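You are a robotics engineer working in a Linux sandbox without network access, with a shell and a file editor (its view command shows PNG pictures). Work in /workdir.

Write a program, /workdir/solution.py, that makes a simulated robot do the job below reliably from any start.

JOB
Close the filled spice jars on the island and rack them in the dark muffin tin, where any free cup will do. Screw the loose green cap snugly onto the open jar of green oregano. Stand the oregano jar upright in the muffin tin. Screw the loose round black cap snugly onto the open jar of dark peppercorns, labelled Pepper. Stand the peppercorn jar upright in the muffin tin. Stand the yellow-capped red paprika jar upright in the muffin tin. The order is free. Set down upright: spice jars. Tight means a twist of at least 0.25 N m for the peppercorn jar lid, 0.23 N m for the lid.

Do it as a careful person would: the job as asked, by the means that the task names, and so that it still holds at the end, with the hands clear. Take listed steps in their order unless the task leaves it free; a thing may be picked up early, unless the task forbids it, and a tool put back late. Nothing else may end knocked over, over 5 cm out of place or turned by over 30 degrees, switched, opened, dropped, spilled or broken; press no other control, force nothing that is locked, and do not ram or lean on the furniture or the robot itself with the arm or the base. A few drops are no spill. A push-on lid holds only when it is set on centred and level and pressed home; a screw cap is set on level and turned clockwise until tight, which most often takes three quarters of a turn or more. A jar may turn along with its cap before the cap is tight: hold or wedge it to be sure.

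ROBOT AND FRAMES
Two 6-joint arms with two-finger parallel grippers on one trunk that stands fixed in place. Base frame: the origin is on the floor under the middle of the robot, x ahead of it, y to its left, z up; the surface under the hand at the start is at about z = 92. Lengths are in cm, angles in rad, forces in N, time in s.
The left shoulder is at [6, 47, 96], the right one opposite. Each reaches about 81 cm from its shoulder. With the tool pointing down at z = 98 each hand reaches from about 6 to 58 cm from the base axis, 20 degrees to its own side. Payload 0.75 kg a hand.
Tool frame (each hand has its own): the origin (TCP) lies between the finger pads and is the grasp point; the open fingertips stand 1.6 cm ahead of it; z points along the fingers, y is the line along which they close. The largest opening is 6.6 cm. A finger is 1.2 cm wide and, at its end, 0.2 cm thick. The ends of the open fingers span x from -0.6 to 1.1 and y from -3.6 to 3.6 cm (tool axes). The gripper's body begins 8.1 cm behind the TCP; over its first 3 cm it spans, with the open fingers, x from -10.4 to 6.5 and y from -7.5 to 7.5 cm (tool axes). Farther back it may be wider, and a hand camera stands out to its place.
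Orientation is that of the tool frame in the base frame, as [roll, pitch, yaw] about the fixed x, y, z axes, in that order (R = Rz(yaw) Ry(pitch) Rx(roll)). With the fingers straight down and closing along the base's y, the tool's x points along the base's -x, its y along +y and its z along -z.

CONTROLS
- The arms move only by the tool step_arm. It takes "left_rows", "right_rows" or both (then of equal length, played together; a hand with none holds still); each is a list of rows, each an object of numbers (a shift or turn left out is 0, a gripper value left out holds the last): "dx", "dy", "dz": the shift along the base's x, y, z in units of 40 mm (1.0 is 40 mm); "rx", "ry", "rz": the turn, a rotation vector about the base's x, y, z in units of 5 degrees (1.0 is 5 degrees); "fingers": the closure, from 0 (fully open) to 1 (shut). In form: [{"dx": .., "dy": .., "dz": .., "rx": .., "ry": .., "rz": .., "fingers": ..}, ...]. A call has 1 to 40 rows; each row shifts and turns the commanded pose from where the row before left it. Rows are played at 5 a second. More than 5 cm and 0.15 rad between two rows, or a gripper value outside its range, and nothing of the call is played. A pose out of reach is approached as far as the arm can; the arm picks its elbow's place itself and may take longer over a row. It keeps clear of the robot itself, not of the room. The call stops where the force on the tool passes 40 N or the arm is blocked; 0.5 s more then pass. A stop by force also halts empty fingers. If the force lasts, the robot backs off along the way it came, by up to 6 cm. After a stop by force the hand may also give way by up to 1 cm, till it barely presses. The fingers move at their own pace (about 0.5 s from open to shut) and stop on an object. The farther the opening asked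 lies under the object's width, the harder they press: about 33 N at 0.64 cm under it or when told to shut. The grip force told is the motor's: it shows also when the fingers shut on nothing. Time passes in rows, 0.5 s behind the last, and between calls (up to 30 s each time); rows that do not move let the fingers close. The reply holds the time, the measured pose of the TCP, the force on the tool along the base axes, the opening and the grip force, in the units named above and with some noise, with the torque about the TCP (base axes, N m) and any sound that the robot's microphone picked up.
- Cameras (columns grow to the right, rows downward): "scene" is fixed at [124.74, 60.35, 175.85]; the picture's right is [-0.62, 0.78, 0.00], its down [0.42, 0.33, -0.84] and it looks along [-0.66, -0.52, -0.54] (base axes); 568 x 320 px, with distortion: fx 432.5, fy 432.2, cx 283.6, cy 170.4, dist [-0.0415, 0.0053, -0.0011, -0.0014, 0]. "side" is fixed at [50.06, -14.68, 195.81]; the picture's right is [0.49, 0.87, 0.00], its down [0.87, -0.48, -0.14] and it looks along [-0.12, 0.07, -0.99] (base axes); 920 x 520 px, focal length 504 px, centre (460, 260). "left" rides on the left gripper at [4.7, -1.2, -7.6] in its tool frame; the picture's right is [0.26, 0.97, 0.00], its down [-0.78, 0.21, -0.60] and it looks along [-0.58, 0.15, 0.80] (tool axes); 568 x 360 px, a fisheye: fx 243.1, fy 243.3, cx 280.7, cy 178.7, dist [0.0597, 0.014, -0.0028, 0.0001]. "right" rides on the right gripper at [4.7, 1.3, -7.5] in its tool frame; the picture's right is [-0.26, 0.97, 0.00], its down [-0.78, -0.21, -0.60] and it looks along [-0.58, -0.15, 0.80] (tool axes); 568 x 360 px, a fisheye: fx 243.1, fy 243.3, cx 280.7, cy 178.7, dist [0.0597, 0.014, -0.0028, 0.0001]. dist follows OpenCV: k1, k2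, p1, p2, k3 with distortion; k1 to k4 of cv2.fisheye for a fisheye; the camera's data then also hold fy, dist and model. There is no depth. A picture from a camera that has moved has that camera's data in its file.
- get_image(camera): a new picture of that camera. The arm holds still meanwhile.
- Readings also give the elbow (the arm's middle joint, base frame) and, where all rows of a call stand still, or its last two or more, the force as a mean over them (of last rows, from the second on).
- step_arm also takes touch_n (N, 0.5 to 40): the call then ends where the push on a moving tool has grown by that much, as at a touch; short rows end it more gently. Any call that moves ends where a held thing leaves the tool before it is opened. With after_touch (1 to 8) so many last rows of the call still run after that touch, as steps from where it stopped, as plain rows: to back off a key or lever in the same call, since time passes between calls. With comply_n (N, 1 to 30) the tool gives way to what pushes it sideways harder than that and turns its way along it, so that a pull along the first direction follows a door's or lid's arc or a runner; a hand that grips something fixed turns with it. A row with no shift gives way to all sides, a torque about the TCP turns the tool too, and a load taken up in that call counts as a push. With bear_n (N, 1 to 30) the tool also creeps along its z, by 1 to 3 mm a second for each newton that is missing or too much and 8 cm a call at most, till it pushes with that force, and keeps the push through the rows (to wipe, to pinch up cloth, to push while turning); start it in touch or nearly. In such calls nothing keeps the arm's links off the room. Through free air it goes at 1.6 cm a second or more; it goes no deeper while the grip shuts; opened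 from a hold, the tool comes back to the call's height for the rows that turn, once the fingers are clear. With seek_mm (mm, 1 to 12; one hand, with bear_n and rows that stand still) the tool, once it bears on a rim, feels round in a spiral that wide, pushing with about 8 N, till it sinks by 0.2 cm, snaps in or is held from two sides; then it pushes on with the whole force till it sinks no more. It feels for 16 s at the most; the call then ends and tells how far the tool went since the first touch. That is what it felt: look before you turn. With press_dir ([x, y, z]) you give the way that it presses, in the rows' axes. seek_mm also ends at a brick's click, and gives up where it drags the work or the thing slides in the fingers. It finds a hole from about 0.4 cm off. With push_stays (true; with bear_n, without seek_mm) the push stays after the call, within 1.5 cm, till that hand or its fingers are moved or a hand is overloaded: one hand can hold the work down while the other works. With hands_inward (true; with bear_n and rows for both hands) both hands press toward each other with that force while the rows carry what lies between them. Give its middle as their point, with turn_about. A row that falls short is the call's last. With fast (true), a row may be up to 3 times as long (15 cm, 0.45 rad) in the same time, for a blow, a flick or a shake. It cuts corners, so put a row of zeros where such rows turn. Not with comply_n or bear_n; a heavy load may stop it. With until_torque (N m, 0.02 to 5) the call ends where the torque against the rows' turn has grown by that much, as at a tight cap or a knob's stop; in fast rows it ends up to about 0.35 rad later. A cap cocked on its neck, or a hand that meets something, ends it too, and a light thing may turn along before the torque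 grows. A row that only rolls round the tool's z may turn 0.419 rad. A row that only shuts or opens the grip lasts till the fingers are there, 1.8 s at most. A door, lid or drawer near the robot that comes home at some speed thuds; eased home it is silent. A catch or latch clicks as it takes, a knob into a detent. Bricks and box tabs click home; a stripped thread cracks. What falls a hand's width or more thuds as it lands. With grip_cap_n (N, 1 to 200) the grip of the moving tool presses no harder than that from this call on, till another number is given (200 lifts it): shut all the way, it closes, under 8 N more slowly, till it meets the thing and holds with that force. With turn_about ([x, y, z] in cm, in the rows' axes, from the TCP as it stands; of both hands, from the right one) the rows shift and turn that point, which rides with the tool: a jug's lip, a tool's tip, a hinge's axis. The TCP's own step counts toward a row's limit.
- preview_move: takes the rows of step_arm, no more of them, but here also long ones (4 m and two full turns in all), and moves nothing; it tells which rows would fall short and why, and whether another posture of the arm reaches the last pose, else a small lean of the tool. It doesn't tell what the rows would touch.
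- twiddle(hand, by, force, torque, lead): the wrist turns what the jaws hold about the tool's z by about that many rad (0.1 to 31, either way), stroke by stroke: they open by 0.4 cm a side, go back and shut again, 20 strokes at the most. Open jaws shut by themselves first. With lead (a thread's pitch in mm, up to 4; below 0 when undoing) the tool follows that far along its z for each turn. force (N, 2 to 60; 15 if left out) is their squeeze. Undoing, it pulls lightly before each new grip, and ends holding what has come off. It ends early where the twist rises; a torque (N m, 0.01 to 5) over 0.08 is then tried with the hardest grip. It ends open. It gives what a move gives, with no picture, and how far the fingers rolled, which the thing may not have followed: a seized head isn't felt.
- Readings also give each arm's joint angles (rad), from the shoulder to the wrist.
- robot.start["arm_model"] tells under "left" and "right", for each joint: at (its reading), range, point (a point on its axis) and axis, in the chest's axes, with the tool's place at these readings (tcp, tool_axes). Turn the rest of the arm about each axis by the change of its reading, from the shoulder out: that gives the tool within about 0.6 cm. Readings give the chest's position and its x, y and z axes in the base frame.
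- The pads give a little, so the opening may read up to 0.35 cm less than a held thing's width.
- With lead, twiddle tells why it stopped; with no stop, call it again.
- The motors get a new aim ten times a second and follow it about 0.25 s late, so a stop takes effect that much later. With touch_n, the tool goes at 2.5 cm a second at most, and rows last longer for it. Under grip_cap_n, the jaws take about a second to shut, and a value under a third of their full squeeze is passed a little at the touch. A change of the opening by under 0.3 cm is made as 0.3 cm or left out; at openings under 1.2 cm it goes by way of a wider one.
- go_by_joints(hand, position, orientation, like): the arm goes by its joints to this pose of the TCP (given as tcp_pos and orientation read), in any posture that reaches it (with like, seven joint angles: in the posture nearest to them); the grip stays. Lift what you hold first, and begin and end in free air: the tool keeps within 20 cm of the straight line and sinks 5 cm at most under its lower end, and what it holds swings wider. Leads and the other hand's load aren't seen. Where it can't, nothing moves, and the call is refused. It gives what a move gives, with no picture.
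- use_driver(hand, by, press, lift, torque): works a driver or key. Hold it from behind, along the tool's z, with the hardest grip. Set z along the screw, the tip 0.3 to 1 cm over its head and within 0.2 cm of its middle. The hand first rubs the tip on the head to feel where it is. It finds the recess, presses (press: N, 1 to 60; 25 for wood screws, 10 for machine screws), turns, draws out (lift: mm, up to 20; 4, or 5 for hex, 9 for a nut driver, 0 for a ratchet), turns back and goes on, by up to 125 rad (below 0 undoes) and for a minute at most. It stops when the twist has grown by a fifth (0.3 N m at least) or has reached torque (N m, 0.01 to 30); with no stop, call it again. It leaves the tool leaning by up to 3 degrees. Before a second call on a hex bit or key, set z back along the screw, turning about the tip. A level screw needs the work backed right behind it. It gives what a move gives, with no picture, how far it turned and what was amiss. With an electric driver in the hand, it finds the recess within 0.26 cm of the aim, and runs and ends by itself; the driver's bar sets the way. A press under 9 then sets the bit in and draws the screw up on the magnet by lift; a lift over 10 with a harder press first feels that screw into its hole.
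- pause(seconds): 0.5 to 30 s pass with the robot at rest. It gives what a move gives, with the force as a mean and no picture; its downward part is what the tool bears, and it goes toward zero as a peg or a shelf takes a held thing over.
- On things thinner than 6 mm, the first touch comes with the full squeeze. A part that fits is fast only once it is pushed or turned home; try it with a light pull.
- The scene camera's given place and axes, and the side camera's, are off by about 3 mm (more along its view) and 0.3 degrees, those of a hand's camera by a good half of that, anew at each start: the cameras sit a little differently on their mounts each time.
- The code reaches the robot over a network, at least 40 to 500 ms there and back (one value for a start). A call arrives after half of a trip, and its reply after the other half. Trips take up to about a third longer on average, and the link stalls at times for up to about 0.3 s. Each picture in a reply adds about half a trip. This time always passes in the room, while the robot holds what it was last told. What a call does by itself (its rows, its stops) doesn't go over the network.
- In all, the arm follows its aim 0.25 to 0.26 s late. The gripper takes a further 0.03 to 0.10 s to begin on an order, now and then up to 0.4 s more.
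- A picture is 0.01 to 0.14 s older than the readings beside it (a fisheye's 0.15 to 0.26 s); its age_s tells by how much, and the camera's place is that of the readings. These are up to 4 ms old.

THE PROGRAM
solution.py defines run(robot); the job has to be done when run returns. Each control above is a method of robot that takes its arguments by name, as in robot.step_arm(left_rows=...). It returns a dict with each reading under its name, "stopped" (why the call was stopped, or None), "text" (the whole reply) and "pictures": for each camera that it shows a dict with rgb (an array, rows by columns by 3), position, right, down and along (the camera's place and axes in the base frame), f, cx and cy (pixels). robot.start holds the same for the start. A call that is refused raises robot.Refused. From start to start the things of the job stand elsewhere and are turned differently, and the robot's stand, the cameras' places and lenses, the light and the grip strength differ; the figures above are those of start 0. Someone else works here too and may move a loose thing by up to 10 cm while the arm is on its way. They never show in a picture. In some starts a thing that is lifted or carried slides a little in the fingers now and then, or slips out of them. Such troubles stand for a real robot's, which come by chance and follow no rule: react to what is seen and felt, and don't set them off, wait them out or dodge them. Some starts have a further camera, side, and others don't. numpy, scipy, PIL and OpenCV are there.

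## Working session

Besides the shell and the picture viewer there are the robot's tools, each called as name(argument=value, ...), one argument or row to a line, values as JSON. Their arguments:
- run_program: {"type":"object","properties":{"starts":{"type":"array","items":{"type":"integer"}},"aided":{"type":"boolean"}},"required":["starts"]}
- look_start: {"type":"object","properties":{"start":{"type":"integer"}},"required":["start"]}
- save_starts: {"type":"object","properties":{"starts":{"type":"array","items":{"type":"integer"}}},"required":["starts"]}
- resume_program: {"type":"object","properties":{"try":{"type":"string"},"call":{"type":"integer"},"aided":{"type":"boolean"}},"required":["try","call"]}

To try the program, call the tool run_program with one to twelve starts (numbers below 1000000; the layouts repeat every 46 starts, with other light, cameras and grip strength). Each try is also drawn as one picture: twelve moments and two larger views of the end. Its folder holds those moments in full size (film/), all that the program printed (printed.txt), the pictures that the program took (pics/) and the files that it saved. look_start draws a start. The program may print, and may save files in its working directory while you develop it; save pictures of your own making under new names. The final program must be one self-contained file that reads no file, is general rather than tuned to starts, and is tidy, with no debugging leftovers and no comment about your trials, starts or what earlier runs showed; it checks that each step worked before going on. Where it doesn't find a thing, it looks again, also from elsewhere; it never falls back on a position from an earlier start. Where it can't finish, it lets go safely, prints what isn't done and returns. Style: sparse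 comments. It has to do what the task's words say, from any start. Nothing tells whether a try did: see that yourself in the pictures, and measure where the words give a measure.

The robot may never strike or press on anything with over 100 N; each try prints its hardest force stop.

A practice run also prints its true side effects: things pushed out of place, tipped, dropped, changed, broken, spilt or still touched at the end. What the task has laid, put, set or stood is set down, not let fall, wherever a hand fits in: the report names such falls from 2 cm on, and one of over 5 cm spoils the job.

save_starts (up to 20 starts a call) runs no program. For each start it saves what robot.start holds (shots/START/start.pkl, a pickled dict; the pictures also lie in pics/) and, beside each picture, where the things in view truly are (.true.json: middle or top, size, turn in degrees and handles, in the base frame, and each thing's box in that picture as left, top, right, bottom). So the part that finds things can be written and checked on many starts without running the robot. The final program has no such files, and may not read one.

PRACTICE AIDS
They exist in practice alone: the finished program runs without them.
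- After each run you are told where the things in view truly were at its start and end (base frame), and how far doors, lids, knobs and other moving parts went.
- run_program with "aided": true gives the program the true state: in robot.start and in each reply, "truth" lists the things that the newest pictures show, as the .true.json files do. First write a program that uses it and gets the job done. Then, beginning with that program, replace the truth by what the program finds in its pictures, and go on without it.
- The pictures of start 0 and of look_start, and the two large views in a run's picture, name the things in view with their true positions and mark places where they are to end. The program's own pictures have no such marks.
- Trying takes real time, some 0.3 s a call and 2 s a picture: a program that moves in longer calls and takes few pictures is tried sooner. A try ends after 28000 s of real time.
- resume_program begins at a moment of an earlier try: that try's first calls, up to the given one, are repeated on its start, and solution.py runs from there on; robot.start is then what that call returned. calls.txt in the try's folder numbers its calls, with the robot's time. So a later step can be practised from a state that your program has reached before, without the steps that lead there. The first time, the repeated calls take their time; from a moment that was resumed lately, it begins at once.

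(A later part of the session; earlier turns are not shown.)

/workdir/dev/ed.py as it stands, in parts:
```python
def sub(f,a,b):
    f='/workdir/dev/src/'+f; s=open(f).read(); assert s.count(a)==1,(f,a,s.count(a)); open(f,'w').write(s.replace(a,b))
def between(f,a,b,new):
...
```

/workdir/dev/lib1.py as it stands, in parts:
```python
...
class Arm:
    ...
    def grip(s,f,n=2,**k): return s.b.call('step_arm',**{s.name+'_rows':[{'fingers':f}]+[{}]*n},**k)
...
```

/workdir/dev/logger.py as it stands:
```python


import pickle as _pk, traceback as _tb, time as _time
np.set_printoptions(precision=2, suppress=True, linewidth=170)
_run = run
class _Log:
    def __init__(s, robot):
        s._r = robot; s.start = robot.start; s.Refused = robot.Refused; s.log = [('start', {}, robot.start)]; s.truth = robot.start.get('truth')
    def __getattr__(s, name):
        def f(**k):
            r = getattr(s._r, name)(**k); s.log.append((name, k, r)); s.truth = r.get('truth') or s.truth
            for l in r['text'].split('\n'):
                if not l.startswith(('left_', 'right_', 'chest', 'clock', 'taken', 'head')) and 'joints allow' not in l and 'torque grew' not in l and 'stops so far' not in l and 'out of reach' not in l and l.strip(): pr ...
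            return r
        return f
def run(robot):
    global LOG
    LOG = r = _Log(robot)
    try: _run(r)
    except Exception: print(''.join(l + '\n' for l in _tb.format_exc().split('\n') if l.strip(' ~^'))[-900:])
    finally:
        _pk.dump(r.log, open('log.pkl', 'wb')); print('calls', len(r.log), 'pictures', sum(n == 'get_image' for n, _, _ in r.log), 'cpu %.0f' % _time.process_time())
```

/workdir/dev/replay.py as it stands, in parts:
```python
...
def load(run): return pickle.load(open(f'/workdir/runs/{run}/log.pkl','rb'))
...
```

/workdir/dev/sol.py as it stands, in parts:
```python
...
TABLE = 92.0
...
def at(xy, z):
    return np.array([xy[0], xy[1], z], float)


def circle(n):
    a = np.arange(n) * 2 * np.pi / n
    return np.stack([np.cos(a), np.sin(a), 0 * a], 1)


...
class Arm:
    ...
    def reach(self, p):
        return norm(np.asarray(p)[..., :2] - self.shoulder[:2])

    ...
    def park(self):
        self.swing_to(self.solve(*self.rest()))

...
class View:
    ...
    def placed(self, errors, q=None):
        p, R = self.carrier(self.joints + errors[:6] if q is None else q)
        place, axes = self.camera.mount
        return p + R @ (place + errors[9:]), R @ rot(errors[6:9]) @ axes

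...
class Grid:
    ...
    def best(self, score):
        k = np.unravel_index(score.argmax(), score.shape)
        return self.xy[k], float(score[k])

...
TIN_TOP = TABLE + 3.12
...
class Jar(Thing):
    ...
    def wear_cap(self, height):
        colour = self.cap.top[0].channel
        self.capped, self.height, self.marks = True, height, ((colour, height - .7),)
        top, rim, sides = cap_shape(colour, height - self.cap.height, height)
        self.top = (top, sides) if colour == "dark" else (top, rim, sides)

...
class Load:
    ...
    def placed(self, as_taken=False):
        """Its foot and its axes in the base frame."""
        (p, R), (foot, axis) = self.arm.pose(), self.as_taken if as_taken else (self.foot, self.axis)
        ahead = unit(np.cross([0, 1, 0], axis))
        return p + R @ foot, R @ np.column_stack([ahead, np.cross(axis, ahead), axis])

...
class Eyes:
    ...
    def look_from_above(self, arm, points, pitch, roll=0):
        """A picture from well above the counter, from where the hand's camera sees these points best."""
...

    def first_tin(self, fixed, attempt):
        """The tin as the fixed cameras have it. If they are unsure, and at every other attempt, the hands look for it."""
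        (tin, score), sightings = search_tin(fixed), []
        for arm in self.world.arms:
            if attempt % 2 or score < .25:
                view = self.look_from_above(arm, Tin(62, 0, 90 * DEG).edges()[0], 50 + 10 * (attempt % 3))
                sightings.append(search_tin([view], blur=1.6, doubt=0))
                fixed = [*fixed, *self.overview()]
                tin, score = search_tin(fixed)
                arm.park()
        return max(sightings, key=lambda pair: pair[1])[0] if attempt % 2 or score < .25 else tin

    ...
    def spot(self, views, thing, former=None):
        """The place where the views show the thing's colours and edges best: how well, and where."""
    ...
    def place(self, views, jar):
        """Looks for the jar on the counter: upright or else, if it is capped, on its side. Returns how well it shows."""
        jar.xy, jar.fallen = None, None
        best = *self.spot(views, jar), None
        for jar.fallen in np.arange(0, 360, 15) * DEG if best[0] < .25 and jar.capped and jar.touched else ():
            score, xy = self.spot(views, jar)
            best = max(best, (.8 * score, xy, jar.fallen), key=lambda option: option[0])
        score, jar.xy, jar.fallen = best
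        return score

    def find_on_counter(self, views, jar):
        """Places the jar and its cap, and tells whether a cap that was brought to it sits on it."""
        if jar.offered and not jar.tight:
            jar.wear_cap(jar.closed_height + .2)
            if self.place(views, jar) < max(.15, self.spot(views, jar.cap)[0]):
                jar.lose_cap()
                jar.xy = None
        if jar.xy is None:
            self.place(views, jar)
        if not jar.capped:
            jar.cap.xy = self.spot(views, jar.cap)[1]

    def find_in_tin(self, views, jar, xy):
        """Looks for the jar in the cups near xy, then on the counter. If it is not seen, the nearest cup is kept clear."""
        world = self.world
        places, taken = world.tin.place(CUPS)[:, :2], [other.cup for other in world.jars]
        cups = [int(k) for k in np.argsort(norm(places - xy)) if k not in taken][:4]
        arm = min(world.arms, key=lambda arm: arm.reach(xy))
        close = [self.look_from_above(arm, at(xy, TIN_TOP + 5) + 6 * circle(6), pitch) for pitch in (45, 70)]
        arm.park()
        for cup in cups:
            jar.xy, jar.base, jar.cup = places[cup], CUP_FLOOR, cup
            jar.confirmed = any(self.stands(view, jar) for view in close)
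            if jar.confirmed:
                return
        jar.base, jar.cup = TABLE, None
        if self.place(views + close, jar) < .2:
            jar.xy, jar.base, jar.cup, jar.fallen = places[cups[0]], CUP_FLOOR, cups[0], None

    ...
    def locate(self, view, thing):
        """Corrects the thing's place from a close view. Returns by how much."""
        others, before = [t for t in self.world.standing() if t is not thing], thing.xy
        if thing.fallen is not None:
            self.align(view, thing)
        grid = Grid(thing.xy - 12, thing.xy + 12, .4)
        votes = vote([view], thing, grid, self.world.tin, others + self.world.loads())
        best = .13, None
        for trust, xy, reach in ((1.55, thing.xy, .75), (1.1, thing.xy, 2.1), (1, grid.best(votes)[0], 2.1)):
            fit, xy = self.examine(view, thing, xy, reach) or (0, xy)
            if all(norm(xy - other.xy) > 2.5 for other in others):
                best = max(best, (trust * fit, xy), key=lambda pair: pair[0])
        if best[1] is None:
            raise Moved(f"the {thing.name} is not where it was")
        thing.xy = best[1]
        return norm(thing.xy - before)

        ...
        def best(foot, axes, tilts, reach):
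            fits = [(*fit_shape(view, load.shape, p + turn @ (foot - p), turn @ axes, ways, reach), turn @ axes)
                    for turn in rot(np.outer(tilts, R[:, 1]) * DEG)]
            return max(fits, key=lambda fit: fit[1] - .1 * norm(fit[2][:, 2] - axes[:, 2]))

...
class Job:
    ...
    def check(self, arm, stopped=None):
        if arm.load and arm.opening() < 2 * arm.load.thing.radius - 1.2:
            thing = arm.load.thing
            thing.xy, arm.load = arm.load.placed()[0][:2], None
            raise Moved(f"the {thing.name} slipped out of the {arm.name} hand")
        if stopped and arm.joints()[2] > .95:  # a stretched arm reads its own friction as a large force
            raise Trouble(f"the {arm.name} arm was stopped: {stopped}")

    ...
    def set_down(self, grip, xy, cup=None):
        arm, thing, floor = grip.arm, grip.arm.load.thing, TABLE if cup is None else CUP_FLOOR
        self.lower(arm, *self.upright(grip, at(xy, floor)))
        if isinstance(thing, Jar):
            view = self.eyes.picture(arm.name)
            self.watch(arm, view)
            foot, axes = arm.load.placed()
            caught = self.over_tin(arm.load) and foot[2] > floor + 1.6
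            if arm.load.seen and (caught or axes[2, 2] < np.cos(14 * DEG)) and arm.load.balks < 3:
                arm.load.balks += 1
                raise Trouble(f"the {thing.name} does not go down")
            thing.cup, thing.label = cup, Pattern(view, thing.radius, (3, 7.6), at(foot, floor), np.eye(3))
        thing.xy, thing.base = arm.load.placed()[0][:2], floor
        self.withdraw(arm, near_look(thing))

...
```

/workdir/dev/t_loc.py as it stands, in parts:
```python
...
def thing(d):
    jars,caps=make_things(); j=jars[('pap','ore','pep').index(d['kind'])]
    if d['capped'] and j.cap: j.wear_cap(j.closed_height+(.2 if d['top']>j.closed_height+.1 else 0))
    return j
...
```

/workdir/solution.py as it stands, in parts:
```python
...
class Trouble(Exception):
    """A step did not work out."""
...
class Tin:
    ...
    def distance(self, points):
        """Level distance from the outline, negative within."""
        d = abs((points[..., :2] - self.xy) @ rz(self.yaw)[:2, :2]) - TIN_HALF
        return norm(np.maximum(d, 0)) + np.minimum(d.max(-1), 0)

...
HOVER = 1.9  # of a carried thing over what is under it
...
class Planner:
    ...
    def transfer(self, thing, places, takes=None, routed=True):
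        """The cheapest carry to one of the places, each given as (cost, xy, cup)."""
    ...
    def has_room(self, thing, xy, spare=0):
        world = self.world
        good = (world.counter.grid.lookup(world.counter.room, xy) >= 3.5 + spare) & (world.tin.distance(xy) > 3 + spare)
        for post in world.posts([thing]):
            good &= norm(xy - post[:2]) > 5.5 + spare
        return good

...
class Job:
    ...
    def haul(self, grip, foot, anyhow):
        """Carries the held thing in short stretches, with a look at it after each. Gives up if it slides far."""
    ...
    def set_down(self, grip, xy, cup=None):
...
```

```bash
cd /workdir/dev && python - <<'EOF'
import sys; sys.path.insert(0,'/workdir/dev')
from ed import *
sub(E,'''    def first_tin(self, fixed, attempt):''','''    def look_closer(self, point):
        arm = min(self.world.arms, key=lambda arm: arm.reach(point))
        views = [self.look_from_above(arm, point + 6 * circle(6), pitch) for pitch in (45, 70)]
        arm.park()
        return views

    def first_tin(self, fixed, attempt):''')
sub(E,'''        arm = min(world.arms, key=lambda arm: arm.reach(xy))
        close = [self.look_from_above(arm, at(xy, TIN_TOP + 5) + 6 * circle(6), pitch) for pitch in (45, 70)]
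        arm.park()
''','''        close = self.look_closer(at(xy, TIN_TOP + 5))
''')
sub(E,"best = *self.spot(views, jar), None","best = *self.spot(views, jar, jar.former), None")
sub(E,"score, xy = self.spot(views, jar)\n","score, xy = self.spot(views, jar, jar.former)\n")
sub(E,'''        if jar.offered and not jar.tight:
            jar.wear_cap(jar.closed_height + .2)
''','''        if jar.former is not None and self.spot(views, jar, jar.former)[0] < .25:
            views = views + self.look_closer(at(jar.former, TABLE + 6))
        if jar.offered and not jar.tight:
            jar.wear_cap(jar.closed_height + .2)
''')
sub(E,"        thing.xy = best[1]\n","        thing.xy = thing.former = best[1]\n")
sub(J,'''            thing.xy, arm.load = arm.load.placed()[0][:2], None
''','''            thing.xy = thing.former = arm.load.placed()[0][:2]
            arm.load = None
''')
sub(J,'''        thing.xy, thing.base = arm.load.placed()[0][:2], floor
''','''        thing.xy = thing.former = arm.load.placed()[0][:2]
        thing.base = floor
''')
EOF
cat src/[1-9]_*.py > sol.py; grep -n "def reach" -A3 src/2_arm.py; cat x_noside.py x_move.py; cat trace.py; cat t_surv2.py
```

```text
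109:    def reach(self, p):
110-        return norm(np.asarray(p)[..., :2] - self.shoulder[:2])
111-
112-    def polar(self, heading, radius, z):

_einit = Eyes.__init__
def _ei(self, link, world):
    _einit(self, link, world); self.cameras.pop('side', None)
Eyes.__init__ = _ei

_pnext = Planner.next_step
_raw = [c.cell_contents for c in _pnext.__closure__ if getattr(c.cell_contents, '__name__', '') == 'next_step'][0]
_MV = {'n': 0, 'rng': None, 'last': False}
def _parts(r):
    if r[0] == 'carry': return [r[1].thing] + ['tin'] * (r[1].cup is not None)
    return [r[2]] + [r[2].cap] * (r[0] == 'cap') if r[0] != 'draw' else []
def _mvstep(self):
    W = self.world
    rng = _MV['rng'] = _MV['rng'] or np.random.default_rng(int(W.tin.x * 1e4))
    if _MV['n'] < 4 and not _MV['last'] and rng.random() < .6:
        r = _raw(self); parts = _parts(r)
        for _ in range(12 if parts else 0):
            t = parts[rng.integers(len(parts))]; a = rng.uniform(0, 2 * np.pi); d = rng.uniform(3, 10) * np.array([np.cos(a), np.sin(a)])
            if isinstance(t, str):
                old = W.tin; new = Tin(old.x + d[0], old.y + d[1], old.yaw + rng.uniform(-.2, .2))
                if any(new.distance(o.xy) < 3 for o in W.loose()): continue
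                W.move_tin(new); undo = lambda: W.move_tin(old)
            else:
                old = t.xy
                if not self.has_room(t, old + d): continue
                t.xy = old + d; undo = lambda: setattr(t, 'xy', old)
            try: same = t in _parts(_raw(self))
            except Stuck: same = False
            if same:
                print('MOVED', t if isinstance(t, str) else t.name[:3], (-d).round(0), end=' '); _MV['n'] += 1; _MV['last'] = True
                return _pnext(self)
            undo()
    _MV['last'] = False
    return _pnext(self)
Planner.next_step = _mvstep


def tstr(*keys):
    return ' '.join('%s(%.1f,%.1f,%.1f y%d t%s)' % (t['name'][:3] + t['name'][-3:], *t['centre'], t['yaw'], t.get('tilt')) for t in LOG.truth or [] if any(k in t['name'] for k in keys or ('lid', 'jar')))
def ncall(): return len(LOG.log) - 1 + OFFSET
OFFSET = 0
def _wrap(cls, name, after):
    f = getattr(cls, name)
    def g(self, *a, **k):
        r = f(self, *a, **k); after(self, r, *a, **k); return r
    setattr(cls, name, g)
import sys as _sys, types as _types
_sys.modules['solmod'] = _m = _types.ModuleType('solmod')
for _k, _v in list(globals().items()):
    if isinstance(_v, type) and _v.__module__ == __name__: _v.__module__ = 'solmod'; setattr(_m, _k, _v)
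def save_state(job):
    import pickle
    rb = job.link.robot; job.link.robot = None; pickle.dump(job, open('state%d.pkl' % ncall(), 'wb')); job.link.robot = rb
def load_state(robot, run, n):
    global OFFSET
    import pickle
    job = pickle.load(open('/workdir/runs/%s/state%d.pkl' % (run, n), 'rb')); job.link.robot = robot; OFFSET = n
    jars, caps = make_things()
    for old, new in zip(job.world.jars + job.world.caps, jars + caps):
        state = {k: getattr(old, k) for k in ('xy', 'base', 'capped', 'tight', 'cup', 'cap', 'offered', 'confirmed', 'touched', 'fallen') if hasattr(old, k)}; h = old.height
        old.__dict__ = {**new.__dict__, **state}
    for j in job.world.jars:
        if j.cap and j.capped: j.wear_cap(j.closed_height + .2 * (not j.tight))
    for c in job.eyes.cameras.values(): c.__dict__.setdefault('counter_shade', None)
    return job
def _step(self, r):
    a = r[1]
    if r[0] == 'draw': return print('#%d' % ncall(), 'draw%s%d/%d>%d,%d' % (a.arm.name[0], round(a.pitch / DEG), round(a.turn / DEG), *r[2]), end=' ')
    if r[0] == 'carry' and a.thing.fallen is not None: print('UP(%d,%d y%d t%d)' % (*a.thing.xy, a.thing.fallen / DEG, round(a.take.turn / DEG)), end='')
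    print('#%d' % ncall(), '%s%s%d%s' % (a.thing.name[:3], a.take.arm.name[0].upper(), round(a.take.pitch / DEG), '>%d,%d' % tuple(a.xy) if a.cup is None else '=%d' % a.cup) if r[0] == 'carry' else r[0][0].upper() + a.name[0] + r[2].name[:3], end=' ')
_wrap(Planner, 'next_step', _step)
def _surv(self, r, *a):
    import pickle
    pickle.dump(({n: c.errors for n, c in self.cameras.items()}, (self.world.tin.x, self.world.tin.y, self.world.tin.yaw)), open('cal.pkl', 'wb'))
_wrap(Eyes, 'survey', _surv)
_ostep = Job.step
def _jstep(self): save_state(self); _ostep(self)
Job.step = _jstep

_oinit = Trouble.__init__
def _tinit(self, *a): _oinit(self, *a); print('!#%d' % ncall(), end=' ')
Trouble.__init__ = _tinit

def note(*a):
    with open('details.txt', 'a') as f: print('#%d' % ncall(), *a, file=f)
def tnear(thing, xy=None):
    T = [t for t in LOG.truth or [] if ('lid' in t['name'] if 'cap' in thing.name else t['name'].endswith('jar'))]
    return min(T, key=lambda t: norm(np.array(t['centre'][:2]) - (thing.xy if xy is None else xy)), default=None)
def terr(thing):
    t = tnear(thing); return None if t is None else (thing.xy - t['centre'][:2]).round(2)
_wrap(Eyes, 'locate', lambda s, r, v, t: note('loc', t.name[:3], 'd%.0f' % norm(v.pos - t.grip_point()), 'shift %.2f' % r, 'err', terr(t), '' if t.fallen is None else 'yaw %.1f' % (t.fallen / DEG)))
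def _ml(s, r, v, l):
    foot, axes = l.placed(); t = tnear(l.thing, foot[:2]); half = {'pap': 5, 'ore': 5, 'pep': 6.15, 'gre': .9, 'bla': 1.1}[l.thing.name[:3]]
    note('load', l.thing.name[:3], 'moved %.2f fit %.2f' % (r, l.fit), 'foot', foot.round(1), 't%d' % (np.arccos(min(1, axes[2, 2])) / DEG), t and 'err %s t%d' % ((foot + half * axes[:, 2] - t['centre']).round(1), t['tilt']), 'o%.2f' % l.arm.opening())
    if r > .4: print('~%.1f%s' % (r, '' if l.seen else '?'), end=' ')
_wrap(Eyes, 'track_cap', _ml); _wrap(Eyes, 'track_jar', _ml)
def _seat(s, r, g, j, aside, deeper):
    t, c = tnear(j), tnear(j.cap, j.xy); note('seat', j.name[:3], r, aside, t and (np.subtract(c['centre'], t['centre']).round(1), c['tilt'], t['tilt'])); print('S' if r else 's', end=' ')
_wrap(Job, 'seat', _seat)
def _stands(s, r, v, j):
    cup = at(s.world.tin.place(CUPS[j.cup]), j.base); foot, fit = fit_shape(s.clear_view(v, j, j.xy), j.top, cup); t = tnear(j)
    note('stands', j.name[:3], r, '%.2f' % fit, (foot - cup)[:2], t and (t['centre'], t['tilt']))
_wrap(Eyes, 'stands', _stands)
def _sn(s, r, a, w):
    L = LOG.log; i = max(k for k in range(len(L)) if 'until_torque' in L[k][1])
    note("snug", "%.2f" % r, ['%.0f:%.2f' % (x[2][a.name + '_joint angles'][6] / DEG, x[2][a.name + '_moment'][2]) for x in L[i - 1:]])
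_wrap(Job, 'snug', _sn)
_wrap(Eyes, 'spot', lambda s, r, v, t: t.fallen is None and note('spot', t.name[:3], '%.2f' % r[0], r[1]))
_wrap(Eyes, 'place', lambda s, r, v, t: note('place', t.name[:3], '%.2f' % r, t.xy, t.fallen and round(t.fallen / DEG)))
_wrap(Job, 'grasp', lambda s, r, a, t: note('grasp', t.name[:3], a.opening()))
_rinit = Replan.__init__
def _ri(self, *a): _rinit(self, *a); print('replan', end=' ')
Replan.__init__ = _ri
_wrap(Eyes, 'tin_in', lambda s, r, v: note('tin', len(v), '%.1f' % norm(r.corners() - s.world.tin.corners()).max() if r else '-1'))
# replays calibrate_all on logged survey pictures
from replay import *
import sol
def replay(run,noside=False):
    L=load(run)
    class R_: start=L[0][2]
    link=Link(R_); arms=[Arm(link,n) for n in ('left','right')]; W=World(arms); E=Eyes(link,W)
    if noside: E.cameras.pop('side')
    idx={}
    for i,(n,k,r) in enumerate(L[:52]):
        if n=='get_image': idx.setdefault(k['camera'],[]).append(i)
    first=min(idx['left']); extra=min(idx['right'])<idx['left'][2]
    if extra: idx['left'].pop(0); idx['right'].pop(0)
    def picture(name):
        i=idx[name].pop(0) if name in('left','right') else idx[name][0]
        link.last=next(L[j][2] for j in range(i,-1,-1) if 'left_tcp_pos' in L[j][2])
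        v=View(L[i][2]['pictures'][name],E.cameras[name]); [v.hide_arm(a) for a in arms if a is not v.camera.arm]; return v
    E.picture=picture; E.look_from_above=lambda arm,*a: picture(arm.name)
    for a in arms: a.park=lambda:None
    E.first_tin=lambda fixed,attempt: search_tin(fixed)[0]
    try: views=E.calibrate_all(0)
    except Trouble as why: return str(why),None
    m=[bool(match_tin(v,W.tin,v.R)) for v in views]
    return ''.join('x.'[b] for b in m),W.tin
seen=set()
for f in sorted(glob.glob('/workdir/runs/%s/cal.pkl'%sys.argv[1]),reverse=True):
    run=f.split('/')[-2]; s=run.split('start')[-1]
    if s in seen or run<'024' or run[:3] in('030',): continue
    seen.add(s); old=Tin(*pickle.load(open(f,'rb'))[1])
    try: r,t=replay(run)
    except Exception as e: print(run,'exc',repr(e)[:60]); continue
    d=t and norm(t.corners()-old.corners()).max()
    if t is None or d>.3 or 'x' in r: print(run,r,t and t.xy,d and round(d,2),flush=True)
print(len(seen))
```

```bash
cd /workdir/dev && sed -i "s/lambda s, r, v, t: t.fallen is None and note('spot'/lambda s, r, v, t, *a: t.fallen is None and note('spot'/" trace.py && sed -i "s/'touched', 'fallen')/'touched', 'fallen', 'former')/" trace.py && cat > x_near.py <<'EOF'

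_orack = Job.rack
_NEAR = {'done': False}
def _nrack(self, grip, cup):
    jar, W = grip.arm.load.thing, self.world
    if jar.name[:3] == 'pep' and not _NEAR['done']:
        _NEAR['done'] = True
        xy = W.counter.grid.xy.reshape(-1, 2); xy = xy[self.planner.has_room(jar, xy) & (W.tin.distance(xy) < 4) & (xy[:, 0] < W.tin.x)]
        plan = self.planner.transfer(jar, [(0, p, None) for p in xy], [(0, grip)], False)
        if plan:
            print('NEAR', plan.xy, end=' ')
            self.haul(plan.give, at(plan.xy, TABLE + HOVER), True); self.set_down(plan.give, plan.xy)
            raise Trouble('forced')
    return _orack(self, grip, cup)
Job.rack = _nrack
EOF
(ulimit -v 2500000; timeout 400 python t_surv2.py '039*'); cat build.sh; ./build.sh trace.py x_noside.py x_near.py; ls -la ../solution.py
```

```text
039_start235 .x.......... [64.11 11.38] 0.02
12
#!/bin/bash
# build.sh [extra files]: dev build (with logger); build.sh final
cd /workdir
if [ "$1" = final ]; then cat dev/src/[1-9]_*.py > solution.py; else cat dev/src/[1-9]_*.py "$@" dev/logger.py > solution.py; fi
cat dev/src/[1-9]_*.py > dev/sol.py
python -c "import ast;ast.parse(open('solution.py').read())"
-rw-r--r-- 1 agent agent 99847 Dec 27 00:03 ../solution.pycat: trace.py: No such file or directory
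cat: x_noside.py: No such file or directory
cat: x_near.py: No such file or directory
```

```bash
cd /workdir && dev/build.sh dev/trace.py dev/x_noside.py dev/x_near.py; ls -la solution.py
```

```text
-rw-r--r-- 1 agent agent 105834 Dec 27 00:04 solution.py
```

run_program(
  starts=[212,242,246,247,249,250,251,252,253,254],
)

```text
start 212: the program ran to its end; ended at 1198 s after 639 calls; force stops 0; side effects: none; picture: runs/041_start212/film.png
truly, at the start (base frame, cm): spice jar middle [37.2, 46.0, 97.0], turned -119.0 degrees; muffin tin middle [62.0, 33.0, 93.6], turned -90.0 degrees; peppercorn jar middle [44.1, 28.1, 98.1], turned 118.0 degrees; spice jar middle [33.3, 8.9, 97.0], turned -101.0 degrees; lid middle [35.0, 39.0, 92.9], turned -90.0 degrees; peppercorn jar lid middle [35.0, 25.0, 93.1], turned -90.0 degrees; lid middle [33.3, 8.9, 101.4], turned -101.0 degrees; grill dial middle [60.7, -31.3, 97.3], turned to 0.0 degrees (shut 0.0, open 230.0)
truly, at the end (base frame, cm): spice jar middle [53.7, 36.9, 97.4], turned 115.0 degrees; muffin tin middle [62.2, 32.9, 93.6], turned -89.0 degrees; peppercorn jar middle [54.0, 20.8, 98.5], turned 60.0 degrees; spice jar middle [53.9, 44.8, 97.4], turned -46.0 degrees; lid middle [53.9, 44.8, 101.8], turned -46.0 degrees; lid middle [53.7, 36.9, 101.8], turned -26.0 degrees; right island drawer middle [46.4, -67.0, 77.6], slid to 0.0 (shut 0.0, open 37.0)
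truly, parts that move: grill dial turns from 0 (shut) to 230 (open) degrees: 0 at the start, 0 to 0 on the way, 0 at the end; right island drawer slides from 0 (shut) to 370 (open) mm: 0 at the start, 0 to 0 on the way, 0 at the end; middle island drawer slides from 0 (shut) to 370 (open) mm: 0 at the start, 0 to 0 on the way, 0 at the end; left island drawer slides from 0 (shut) to 370 (open) mm: 0 at the start, 0 to 0 on the way, 0 at the end
#56 papL60=11 #127 Clore S #155 oreL60>32,18 #196 Tlore #248 oreL90=8 #310 Clpep S #339 pepL60>38,22 ~1.7 #372 Tlpep #411 pepL60=2 NEAR [45 27] !#439 Setback: forced.
#464 pepL60=2 !#479 Setback: the peppercorn jar is not where it was.
#505 pepL60=2 !#517 Setback: the peppercorn jar is not where it was.
#542 pepL60=2 !#557 Setback: the peppercorn jar is not where it was.
#583 pepL60=2 All three jars are closed and racked.
calls 640 pictures 206 cpu 73

start 242: the program ran to its end; ended at 911 s after 554 calls; force stops 0; side effects: none; picture: runs/041_start242/film.png
truly, at the start (base frame, cm): spice jar middle [36.0, 17.3, 97.0], turned -178.0 degrees; muffin tin middle [62.0, 5.3, 93.6], turned -90.0 degrees; peppercorn jar middle [44.9, 3.9, 98.1], turned 93.0 degrees; spice jar middle [48.6, -25.0, 97.0], turned -64.0 degrees; lid middle [35.0, 11.3, 92.9], turned -90.0 degrees; peppercorn jar lid middle [35.0, -2.7, 93.1], turned -90.0 degrees; lid middle [48.6, -25.0, 101.4], turned -64.0 degrees; grill dial middle [60.7, -41.3, 97.3], turned to 0.0 degrees (shut 0.0, open 230.0)
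truly, at the end (base frame, cm): spice jar middle [53.7, 17.3, 97.4], turned 59.0 degrees; muffin tin middle [62.0, 5.3, 93.6], turned -90.0 degrees; peppercorn jar middle [53.7, 1.3, 98.6], turned 7.0 degrees; spice jar middle [53.7, -6.8, 97.4], turned -50.0 degrees; grill dial middle [60.7, -41.3, 97.3], turned to 0.0 degrees (shut 0.0, open 230.0)
truly, parts that move: grill dial turns from 0 (shut) to 230 (open) degrees: 0 at the start, 0 to 0 on the way, 0 at the end; left island drawer slides from 0 (shut) to 370 (open) mm: 0 at the start, 0 to 0 on the way, 0 at the end; middle island drawer slides from 0 (shut) to 370 (open) mm: 0 at the start, 0 to 0 on the way, 0 at the end
#50 papR26=2 #111 greR54>34,8 #139 Clore S #167 Tlore #220 oreL60=11 replan #224 oreL60=11 #281 pepL36>36,-10 #328 Crpep S #359 Trpep #399 pepL48=5 NEAR [45 -7] ~0.5 !#431 Setback: forced.
#463 pepL48=5 ~0.7 ~0.9 !#528 Setback: the peppercorn jar cannot be made out in its cup.
All three jars are closed and racked.
calls 555 pictures 175 cpu 68

start 246: the program ran to its end; ended at 678 s after 468 calls; force stops 0; side effects: none; picture: runs/041_start246/film.png
truly, at the start (base frame, cm): spice jar middle [39.2, 14.5, 97.0], turned -38.0 degrees; muffin tin middle [62.0, -2.9, 93.6], turned -90.0 degrees; peppercorn jar middle [36.2, -20.7, 98.1], turned -148.0 degrees; spice jar middle [44.9, -24.6, 97.0], turned 176.0 degrees; lid middle [44.9, -24.6, 101.4], turned 176.0 degrees; peppercorn jar lid middle [35.0, -10.9, 93.1], turned -90.0 degrees; lid middle [35.0, 3.1, 92.9], turned -90.0 degrees; left island drawer middle [46.4, 1.0, 77.6], slid to 0.0 (shut 0.0, open 37.0)
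truly, at the end (base frame, cm): spice jar middle [53.7, 9.0, 97.4], turned -113.0 degrees; muffin tin middle [61.9, -2.9, 93.6], turned -90.0 degrees; peppercorn jar middle [53.6, 1.1, 98.5], turned 130.0 degrees; spice jar middle [53.6, -14.8, 97.4], turned 100.0 degrees; grill dial middle [60.7, -71.3, 97.3], turned to 0.0 degrees (shut 0.0, open 230.0); middle island drawer middle [46.4, -53.0, 77.6], slid to 0.0 (shut 0.0, open 37.0)
truly, parts that move: left island drawer slides from 0 (shut) to 370 (open) mm: 0 at the start, 0 to 0 on the way, 0 at the end; grill dial turns from 0 (shut) to 230 (open) degrees: 0 at the start, 0 to 0 on the way, 0 at the end; middle island drawer slides from 0 (shut) to 370 (open) mm: 0 at the start, 0 to 0 on the way, 0 at the end
#50 papR75=2 #112 Crpep S #145 Trpep #191 pepR36=8 NEAR [ 45 -21] !#218 Setback: forced.
#243 pepR36=8 !#312 Setback: the peppercorn jar cannot be made out in its cup.
#338 Clore S #366 Tlore #414 oreL60=11 All three jars are closed and racked.
calls 469 pictures 145 cpu 44

start 247: the program ran to its end; ended at 846 s after 544 calls; force stops 0; side effects: none; picture: runs/041_start247/film.png
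truly, at the start (base frame, cm): spice jar middle [48.3, 31.1, 97.0], turned 156.0 degrees; muffin tin middle [69.0, 16.2, 93.6], turned 90.0 degrees; peppercorn jar middle [38.3, 13.4, 98.1], turned 95.0 degrees; spice jar middle [46.7, -16.6, 97.0], turned -124.0 degrees; lid middle [39.8, 21.0, 92.9], turned -90.0 degrees; peppercorn jar lid middle [39.8, 7.0, 93.1], turned -90.0 degrees; grill dial middle [60.7, -41.3, 97.3], turned to 0.0 degrees (shut 0.0, open 230.0); lid middle [46.7, -16.6, 101.4], turned -124.0 degrees; left island drawer middle [46.4, 31.0, 77.6], slid to 0.0 (shut 0.0, open 37.0)
truly, at the end (base frame, cm): spice jar middle [60.5, 28.4, 97.4], turned 22.0 degrees; muffin tin middle [68.9, 16.3, 93.6], turned 90.0 degrees; peppercorn jar middle [60.6, 20.3, 98.5], turned 31.0 degrees; spice jar middle [60.7, 12.4, 97.4], turned -98.0 degrees; grill dial middle [60.7, -41.3, 97.3], turned to 0.0 degrees (shut 0.0, open 230.0); lid middle [60.5, 28.4, 101.8], turned 27.0 degrees
truly, parts that move: grill dial turns from 0 (shut) to 230 (open) degrees: 0 at the start, 0 to 0 on the way, 0 at the end; left island drawer slides from 0 (shut) to 370 (open) mm: 0 at the start, 0 to 0 on the way, 0 at the end; middle island drawer slides from 0 (shut) to 370 (open) mm: 0 at the start, 0 to 0 on the way, 0 at the end
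#50 papL26=5 #115 blaR54>34,6 #139 Clpep S #168 Tlpep #213 pepL60=8 NEAR [52 19] !#246 Setback: forced.
#271 pepL60=8 !#286 Setback: the peppercorn jar is not where it was.
#305 pepL60=8 #363 Clore S #393 oreL60>42,20 #428 Tlore #483 oreL60=11 All three jars are closed and racked.
calls 545 pictures 167 cpu 51

start 249: the program ran to its end; ended at 722 s after 484 calls; force stops 0; side effects: none; picture: runs/041_start249/film.png
truly, at the start (base frame, cm): spice jar middle [36.6, 14.5, 97.0], turned 136.0 degrees; muffin tin middle [63.8, -6.2, 93.6], turned 175.0 degrees; peppercorn jar middle [37.4, -0.6, 98.1], turned -21.0 degrees; spice jar middle [30.4, -19.2, 97.0], turned -10.0 degrees; lid middle [30.4, -19.2, 101.4], turned -10.0 degrees; lid middle [28.8, 11.0, 92.9], turned -90.0 degrees; peppercorn jar lid middle [28.8, -3.0, 93.1], turned -90.0 degrees; left island drawer middle [46.4, 21.0, 77.6], slid to 0.0 (shut 0.0, open 37.0)
truly, at the end (base frame, cm): spice jar middle [52.7, 3.3, 97.4], turned 54.0 degrees; muffin tin middle [63.8, -6.2, 93.6], turned 174.0 degrees; peppercorn jar middle [51.1, -13.3, 98.6], turned -140.0 degrees; spice jar middle [52.0, -4.9, 97.4], turned -17.0 degrees; grill dial middle [60.7, -51.3, 97.3], turned to 0.0 degrees (shut 0.0, open 230.0)
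truly, parts that move: left island drawer slides from 0 (shut) to 370 (open) mm: 0 at the start, 0 to 0 on the way, 0 at the end; grill dial turns from 0 (shut) to 230 (open) degrees: 0 at the start, 0 to 0 on the way, 0 at the end; middle island drawer slides from 0 (shut) to 370 (open) mm: 0 at the start, 0 to 0 on the way, 0 at the end
#50 papR60=10 #113 Clore S #141 oreL60>32,20 #169 Tlore #219 oreL48=9 #279 pepR60>36,-10 #309 Crpep S #338 Trpep #379 pepR60=11 NEAR [ 42 -17] !#409 Setback: forced.
#434 pepR60=11 All three jars are closed and racked.
calls 485 pictures 146 cpu 42

start 250: the program ran to its end; ended at 885 s after 643 calls; force stops 0; side effects: none; picture: runs/041_start250/film.png
truly, at the start (base frame, cm): spice jar middle [47.4, 8.4, 97.0], turned -89.0 degrees; muffin tin middle [70.9, -13.0, 93.6], turned 77.0 degrees; peppercorn jar middle [48.2, -14.9, 98.1], turned -30.0 degrees; spice jar middle [40.4, -34.3, 97.0], turned -67.0 degrees; lid middle [40.4, -34.3, 101.4], turned -67.0 degrees; peppercorn jar lid middle [40.0, -17.9, 93.1], turned -90.0 degrees; lid middle [40.0, -3.9, 92.9], turned -90.0 degrees
truly, at the end (base frame, cm): spice jar middle [67.9, -24.8, 97.4], turned 138.0 degrees; muffin tin middle [70.8, -13.0, 93.6], turned 77.0 degrees; peppercorn jar middle [59.9, -22.8, 98.5], turned -163.0 degrees; spice jar middle [61.7, -15.2, 97.4], turned -14.0 degrees
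truly, parts that move: middle island drawer slides from 0 (shut) to 370 (open) mm: 0 at the start, 0 to 0 on the way, 0 at the end; left island drawer slides from 0 (shut) to 370 (open) mm: 0 at the start, 0 to 0 on the way, 0 at the end
#50 papR36=5 #120 oreL60>40,14 ~2.3 #146 oreL60>42,16 #178 greR66>36,6 #209 Clore S #239 Tlore #289 oreR36=1 ~2.0 #318 oreR36=1 #403 pepR60>36,-10 #434 Crpep S #463 Trpep #516 pepR60=2 NEAR [ 50 -26] ~2.9 !#556 Setback: forced.
#581 pepR60=2 All three jars are closed and racked.
calls 644 pictures 201 cpu 61

start 251: the program ran to its end; ended at 844 s after 563 calls; force stops 0; side effects: none; picture: runs/041_start251/film.png
truly, at the start (base frame, cm): spice jar middle [41.1, 60.0, 97.0], turned -17.0 degrees; muffin tin middle [64.5, 42.0, 93.6], turned 176.0 degrees; peppercorn jar middle [39.4, 31.3, 98.1], turned -69.0 degrees; spice jar middle [34.7, 20.9, 97.0], turned -50.0 degrees; lid middle [34.7, 20.9, 101.4], turned -50.0 degrees; peppercorn jar lid middle [35.0, 40.3, 93.1], turned -90.0 degrees; lid middle [35.0, 54.3, 92.9], turned -90.0 degrees; right island drawer middle [46.4, -47.0, 77.6], slid to 0.0 (shut 0.0, open 37.0)
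truly, at the end (base frame, cm): spice jar middle [60.5, 42.1, 97.4], turned -110.0 degrees; muffin tin middle [64.6, 41.9, 93.6], turned 175.0 degrees; peppercorn jar middle [53.3, 51.2, 98.6], turned -118.0 degrees; spice jar middle [51.9, 34.5, 97.4], turned -40.0 degrees; peppercorn jar lid middle [53.3, 51.2, 104.0], turned 12.0 degrees; lid middle [51.9, 34.5, 101.8], turned -40.0 degrees; lid middle [60.5, 42.1, 101.8], turned 57.0 degrees; left island drawer middle [46.4, 61.0, 77.6], slid to 0.0 (shut 0.0, open 37.0)
truly, parts that move: right island drawer slides from 0 (shut) to 370 (open) mm: 0 at the start, 0 to 0 on the way, 0 at the end; left island drawer slides from 0 (shut) to 370 (open) mm: 0 at the start, 0 to 0 on the way, 0 at the end; middle island drawer slides from 0 (shut) to 370 (open) mm: 0 at the start, 0 to 0 on the way, 0 at the end; grill dial turns from 0 (shut) to 230 (open) degrees: 0 at the start, 0 to 0 on the way, 0 at the end
#50 papL60=11 #119 Clore S #147 oreL60>32,22 #198 Tlore #243 oreL75=7 ~1.7 #308 Clpep S #337 pepL60>38,22 ~2.1 ~2.3 #367 pepL60>38,22 ~2.0 #397 Tlpep #436 pepL60=9 NEAR [43 31] !#466 Setback: forced.
#491 pepL60=9 All three jars are closed and racked.
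calls 564 pictures 200 cpu 67

start 252: the program ran to its end; ended at 1051 s after 593 calls; force stops 0; side effects: none; picture: runs/041_start252/film.png
truly, at the start (base frame, cm): spice jar middle [41.6, 18.9, 97.0], turned 73.0 degrees; muffin tin middle [67.4, 15.3, 93.6], turned -87.0 degrees; peppercorn jar middle [47.4, -1.8, 98.1], turned 172.0 degrees; spice jar middle [43.6, -15.1, 97.0], turned -83.0 degrees; lid middle [40.5, 11.0, 92.9], turned -90.0 degrees; peppercorn jar lid middle [40.5, -3.0, 93.1], turned -90.0 degrees; lid middle [43.6, -15.1, 101.4], turned -83.0 degrees; grill dial middle [60.7, -51.3, 97.3], turned to 0.0 degrees (shut 0.0, open 230.0); left island drawer middle [46.4, 21.0, 77.6], slid to 0.0 (shut 0.0, open 37.0); middle island drawer middle [46.4, -33.0, 77.6], slid to 0.0 (shut 0.0, open 37.0)
truly, at the end (base frame, cm): spice jar middle [59.6, 2.9, 97.4], turned -61.0 degrees; muffin tin middle [67.4, 15.4, 93.6], turned -87.0 degrees; peppercorn jar middle [59.3, 10.9, 98.6], turned 92.0 degrees; spice jar middle [58.4, 27.0, 97.4], turned -30.0 degrees; grill dial middle [60.7, -51.3, 97.3], turned to 0.0 degrees (shut 0.0, open 230.0); lid middle [58.4, 27.0, 101.8], turned -30.0 degrees
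truly, parts that move: grill dial turns from 0 (shut) to 230 (open) degrees: 0 at the start, 0 to 0 on the way, 0 at the end; left island drawer slides from 0 (shut) to 370 (open) mm: 0 at the start, 0 to 0 on the way, 0 at the end; middle island drawer slides from 0 (shut) to 370 (open) mm: 0 at the start, 0 to 0 on the way, 0 at the end
#50 papR60>36,-10 #77 papL48=11 #141 Clore S #170 Tlore #217 oreL36=2 #279 pepR60>38,-12 #325 blaL66>32,-6 #356 Crpep S #385 Trpep #433 pepL48=5 NEAR [52 -2] !#477 Setback: forced.
#502 pepL48=5 !#567 Setback: the peppercorn jar cannot be made out in its cup.
All three jars are closed and racked.
calls 594 pictures 187 cpu 60

start 253: the program ran to its end; ended at 768 s after 503 calls; force stops 0; side effects: none; picture: runs/041_start253/film.png
truly, at the start (base frame, cm): spice jar middle [43.5, 17.5, 97.0], turned -112.0 degrees; muffin tin middle [68.1, 14.7, 93.6], turned -97.0 degrees; peppercorn jar middle [45.1, 7.1, 98.1], turned -73.0 degrees; spice jar middle [36.8, -22.9, 97.0], turned 26.0 degrees; lid middle [36.8, -22.9, 101.4], turned 26.0 degrees; lid middle [35.0, 14.5, 92.9], turned -90.0 degrees; peppercorn jar lid middle [35.0, 0.5, 93.1], turned -90.0 degrees; left island drawer middle [46.4, 21.0, 77.6], slid to 0.0 (shut 0.0, open 37.0)
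truly, at the end (base frame, cm): spice jar middle [61.1, 27.5, 97.4], turned 172.0 degrees; muffin tin middle [68.0, 14.7, 93.6], turned -97.0 degrees; peppercorn jar middle [59.3, 11.7, 98.5], turned 176.0 degrees; spice jar middle [58.2, 3.7, 97.4], turned 31.0 degrees; grill dial middle [60.7, -51.3, 97.3], turned to 0.0 degrees (shut 0.0, open 230.0)
truly, parts that move: left island drawer slides from 0 (shut) to 370 (open) mm: 0 at the start, 0 to 0 on the way, 0 at the end; grill dial turns from 0 (shut) to 230 (open) degrees: 0 at the start, 0 to 0 on the way, 0 at the end; middle island drawer slides from 0 (shut) to 370 (open) mm: 0 at the start, 0 to 0 on the way, 0 at the end
#50 papR26=2 ~0.6 ~0.8 #124 Clore S #152 oreL60>38,22 #183 Tlore #229 oreL60=11 #291 pepL60>40,14 #320 Clpep S #352 Tlpep #394 pepL48=5 NEAR [50 10] !#423 Setback: forced.
#448 pepL48=5 All three jars are closed and racked.
calls 504 pictures 156 cpu 44

start 254: the program ran to its end; ended at 839 s after 538 calls; force stops 0; side effects: none; picture: runs/041_start254/film.png
truly, at the start (base frame, cm): spice jar middle [38.8, 3.9, 97.0], turned -42.0 degrees; muffin tin middle [64.7, -10.9, 93.6], turned -93.0 degrees; peppercorn jar middle [43.4, -7.2, 98.1], turned -75.0 degrees; spice jar middle [37.5, -38.4, 97.0], turned 145.0 degrees; peppercorn jar lid middle [35.0, -16.8, 93.1], turned -90.0 degrees; lid middle [37.5, -38.4, 101.4], turned 145.0 degrees; lid middle [35.0, -2.8, 92.9], turned -90.0 degrees; left island drawer middle [46.4, 1.0, 77.6], slid to 0.0 (shut 0.0, open 37.0)
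truly, at the end (base frame, cm): spice jar middle [57.0, 1.4, 97.4], turned -121.0 degrees; muffin tin middle [64.7, -10.9, 93.6], turned -93.0 degrees; peppercorn jar middle [56.5, -6.5, 98.6], turned -173.0 degrees; spice jar middle [55.9, -22.4, 97.4], turned 157.0 degrees; grill dial middle [60.7, -71.3, 97.3], turned to 0.0 degrees (shut 0.0, open 230.0); middle island drawer middle [46.4, -53.0, 77.6], slid to 0.0 (shut 0.0, open 37.0)
truly, parts that move: left island drawer slides from 0 (shut) to 370 (open) mm: 0 at the start, 0 to 0 on the way, 0 at the end; grill dial turns from 0 (shut) to 230 (open) degrees: 0 at the start, 0 to 0 on the way, 0 at the end; middle island drawer slides from 0 (shut) to 370 (open) mm: 0 at the start, 0 to 0 on the way, 0 at the end
#50 papR60=2 #109 pepR60>32,-24 #158 Crpep S #188 Trpep #234 pepR48=8 NEAR [ 47 -28] !#266 Setback: forced.
#291 pepR48=8 #362 oreR60>38,-12 #397 Crore S #425 Trore #474 oreL36=11 All three jars are closed and racked.
calls 539 pictures 183 cpu 57
```

```bash
cd /workdir/runs && awk '{n=substr($1,2)+0} n>=436 && n<=600' 041_start212/details.txt | grep -v " load " | cut -c1-150; echo; awk '{n=substr($1,2)+0} n>=246 && n<=320' 041_start247/details.txt | grep -v " load " | cut -c1-150; grep -h stands 041_*/details.txt | grep pep | cut -c1-100
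```

```text
#464 tin 7 0.1
#464 spot pep 0.27 [45.24 26.75]
#464 spot pep 0.27 [45.24 26.75]
#464 place pep 0.27 [45.24 26.75] None
#467 loc pep d22 shift 0.35 err None 
#470 loc pep d16 shift 0.87 err None 
#473 loc pep d12 shift 1.03 err None 
#476 loc pep d11 shift 0.64 err None 
#479 loc pep d12 shift 2.37 err None 
#498 tin 5 0.1
#498 spot pep 0.14 [43.34 27.23]
#505 spot pep 0.16 [42.55 28.43]
#505 place pep 0.16 [42.55 28.43] None
#508 loc pep d22 shift 0.87 err None 
#511 loc pep d16 shift 0.12 err None 
#514 loc pep d13 shift 0.57 err None 
#517 loc pep d13 shift 1.99 err None 
#542 tin 7 0.2
#542 spot pep 0.27 [45.   26.43]
#542 spot pep 0.27 [45.   26.43]
#542 place pep 0.27 [45.   26.43] None
#545 loc pep d22 shift 0.17 err None 
#548 loc pep d16 shift 0.74 err None 
#551 loc pep d12 shift 0.77 err None 
#554 loc pep d11 shift 0.72 err None 
#557 loc pep d12 shift 2.20 err None 
#576 tin 5 0.2
#576 spot pep 0.18 [43.62 27.61]
#583 spot pep 0.17 [43.62 27.61]
#583 place pep 0.17 [43.62 27.61] None
#586 loc pep d23 shift 0.89 err None 
#589 loc pep d17 shift 0.64 err None 
#592 loc pep d13 shift 0.64 err None 
#595 loc pep d12 shift 0.66 err None 
#598 loc pep d10 shift 0.02 err None 
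#600 grasp pep 4.53

#271 tin 7 0.4
#271 spot ore 0.46 [48.28 32.32]
#271 place ore 0.46 [48.28 32.32] None
#271 spot gre 0.64 [39.59 21.55]
#271 spot pep 0.31 [52.1  19.17]
#271 spot pep 0.31 [52.1  19.17]
#271 place pep 0.31 [52.1  19.17] None
#274 loc pep d22 shift 0.43 err None 
#277 loc pep d17 shift 0.40 err None 
#280 loc pep d13 shift 0.62 err None 
#283 loc pep d11 shift 1.05 err None 
#286 loc pep d11 shift 1.06 err None 
#305 tin 5 0.1
#305 spot ore 0.41 [48.27 32.33]
#305 place ore 0.41 [48.27 32.33] None
#305 spot gre 0.59 [39.67 21.51]
#305 spot pep 0.30 [52.09 19.24]
#305 spot pep 0.30 [52.09 19.24]
#305 place pep 0.30 [52.09 19.24] None
#308 loc pep d22 shift 0.42 err None 
#311 loc pep d17 shift 0.37 err None 
#314 loc pep d13 shift 0.59 err None 
#317 loc pep d11 shift 0.76 err None 
#320 loc pep d10 shift 0.52 err None 
#638 stands pep True 0.55 [ 0.23 -0.13] None
#528 stands pep False 0.26 [-2.15  1.2 ] None
#554 stands pep True 0.54 [-0.66  0.05] None
#312 stands pep False 0.30 [0.4  0.11] None
#338 stands pep True 0.58 [-0.32  0.  ] None
#362 stands pep True 0.41 [-0.23  0.08] None
#483 stands pep True 0.60 [-0.12 -0.07] None
#642 stands pep True 0.37 [-0.2  -0.02] None
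#562 stands pep True 0.51 [-0.23 -0.05] None
#567 stands pep False 0.28 [-1.83  1.37] None
#593 stands pep True 0.48 [-0.59 -0.08] None
#502 stands pep False 0.26 [-0.87  0.77] None
#361 stands pep True 0.49 [-0.34 -0.1 ] None
```

```bash
cd /workdir/dev && cat t_fit.py | head -50; cat replay.py | head -60
```

```text
from replay import *
def draw(im,v,shape,foot,axes=np.eye(3),s=1,col=(0,0,255),off=(0,0)):
    for u in (v.project(foot+np.vstack([p.edge((v.pos-foot)@axes)[0] for p in shape])@axes.T)+.5-off)*s-.5: cv2.circle(im,(int(round(u[0]*16)),int(round(u[1]*16))),14,col,-1,cv2.LINE_AA,4)
def crop(v,foot,h,size=300,shapes=()):
    uv=v.project(foot+np.vstack([circle(8)*2.8,circle(8)*2.8+h*UP])); c=(uv.min(0)+uv.max(0))/2; r=int(max(uv.max(0)-uv.min(0))/2+4)
    o=(c-r).astype(int); s=size/(2*r)
    im=cv2.warpAffine(v.rgb[:,:,::-1],np.array([[s,0,(.5-o[0])*s-.5],[0,s,(.5-o[1])*s-.5]]),(size,size),flags=cv2.INTER_CUBIC)
    im=np.clip(im*(200/np.percentile(im,95)),0,255).astype(np.uint8)
    for sh,f,*a in shapes: draw(im,v,sh,f,*a,s=s,off=o)
    return im
def sheet(ims,cols,f='/tmp/m1.png'):
    while len(ims)%cols: ims.append(ims[0]*0)
    cv2.imwrite(f,np.vstack([np.hstack(ims[i:i+cols]) for i in range(0,len(ims),cols)]))
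if __name__=='__main__':
  ims=[]
  for run in sys.argv[2:]:
    L,tin,arms,cams,V=calibrated(run); notes=pickle.load(open(f'runs/{run}/notes.pkl','rb')); jars,caps=make_things(); TH={t.name:t for t in jars+caps}; T=truth_of(L[0][2]['truth'])
    for i,name,xy in notes:
        if name[:3] not in sys.argv[1].split(','): continue
        th=TH[name]; v=V[i]; sh=th.mouth if getattr(th,'mouth',0) and norm(v.pos[:2]-xy)<4 else th.shape; foot,sc=fit_shape(v,sh,at(xy,TABLE)); print(run,i,name,foot[:2]-T[name[:3]]['centre'][:2],'%.2f'%sc)
        ims.append(crop(v,foot,th.height,360,[(sh,foot)]))
  sheet(ims,3 if len(ims)<7 else 4 if len(ims)%4==0 else 3)
import sys; sys.path.insert(0,'/workdir/dev')
from sol import *; import pickle, glob, os, time
np.set_printoptions(precision=2,suppress=True,linewidth=170)
def load(run): return pickle.load(open(f'/workdir/runs/{run}/log.pkl','rb'))
def truth_of(tr):
    o={}; jars=sorted([t for t in tr if t['name']=='spice jar'],key=lambda t:t['centre'][1])
    for t in tr:
        n=t['name']
        if n=='muffin tin': o['tin']=t
        elif n=='peppercorn jar': o['pep']=t
        elif n=='peppercorn jar lid': o['bla']=t
        elif n=='lid': o['gre' if t['centre'][2]<96 else 'yel']=t
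    if len(jars)==2: o['pap'],o['ore']=jars
    return o
def views_of(L,cal=None,upto=None,only=None):
    class R_: start=L[0][2]
    link=Link(R_); arms={n:Arm(link,n) for n in ('left','right')}; out={}
    cams={n:Camera(n,arms.get(n)) for n in L[0][2]['pictures']}
    for n,e in (cal or {}).items():
        cams[n].errors=e
        if n in arms: arms[n].zero=e[:6]
    for i,(n,k,r) in enumerate(L[:upto]):
        if 'left_tcp_pos' in r: link.last=r
        if i==0 or (only is not None and i>30 and i not in only): continue
        for c,p in r['pictures'].items():
            v=View(p,cams[c]); v.rgb=p['rgb']; v.name=c; v.state=link.last; v.truth=r.get('truth')
            for a in arms.values():
                if a is not v.camera.arm: v.hide_arm(a)
            out[i]=v
    return arms,cams,out
def calibrated(run,n=12,only=None):
    L=load(run); f=f'/workdir/runs/{run}/cal.pkl'
    if not os.path.exists(f):
        arms,cams,V=views_of(L); H=list(V.values())[:n]; tin,_=search_tin([v for v in H if not v.camera.arm])
        M=[(v,match_tin(v,tin,turn_to_tin(v,tin) if v.camera.arm else v.R)) for v in H]; tin,e=calibrate([m for m in M if m[1]],tin)
        [v.recalibrate() for v in H]
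        M=[(v,match_tin(v,tin,v.R)) for v in H]; tin,e=calibrate([m for m in M if m[1]],tin); print(run,np.array(e))
        pickle.dump(({n:c.errors for n,c in cams.items()},(tin.x,tin.y,tin.yaw)),open(f,'wb'))
    cal,t=pickle.load(open(f,'rb'))
    return (L,Tin(*t))+views_of(L,cal,only=only)
def resumed(run,base,n):
    """log of a resumed run, with the base run's calibration"""
    L=load(base)[:n+1]+load(run)[1:]; cal,t=pickle.load(open(f'/workdir/runs/{base}/cal.pkl','rb'))
    return (L,Tin(*t))+views_of(L,cal)
```

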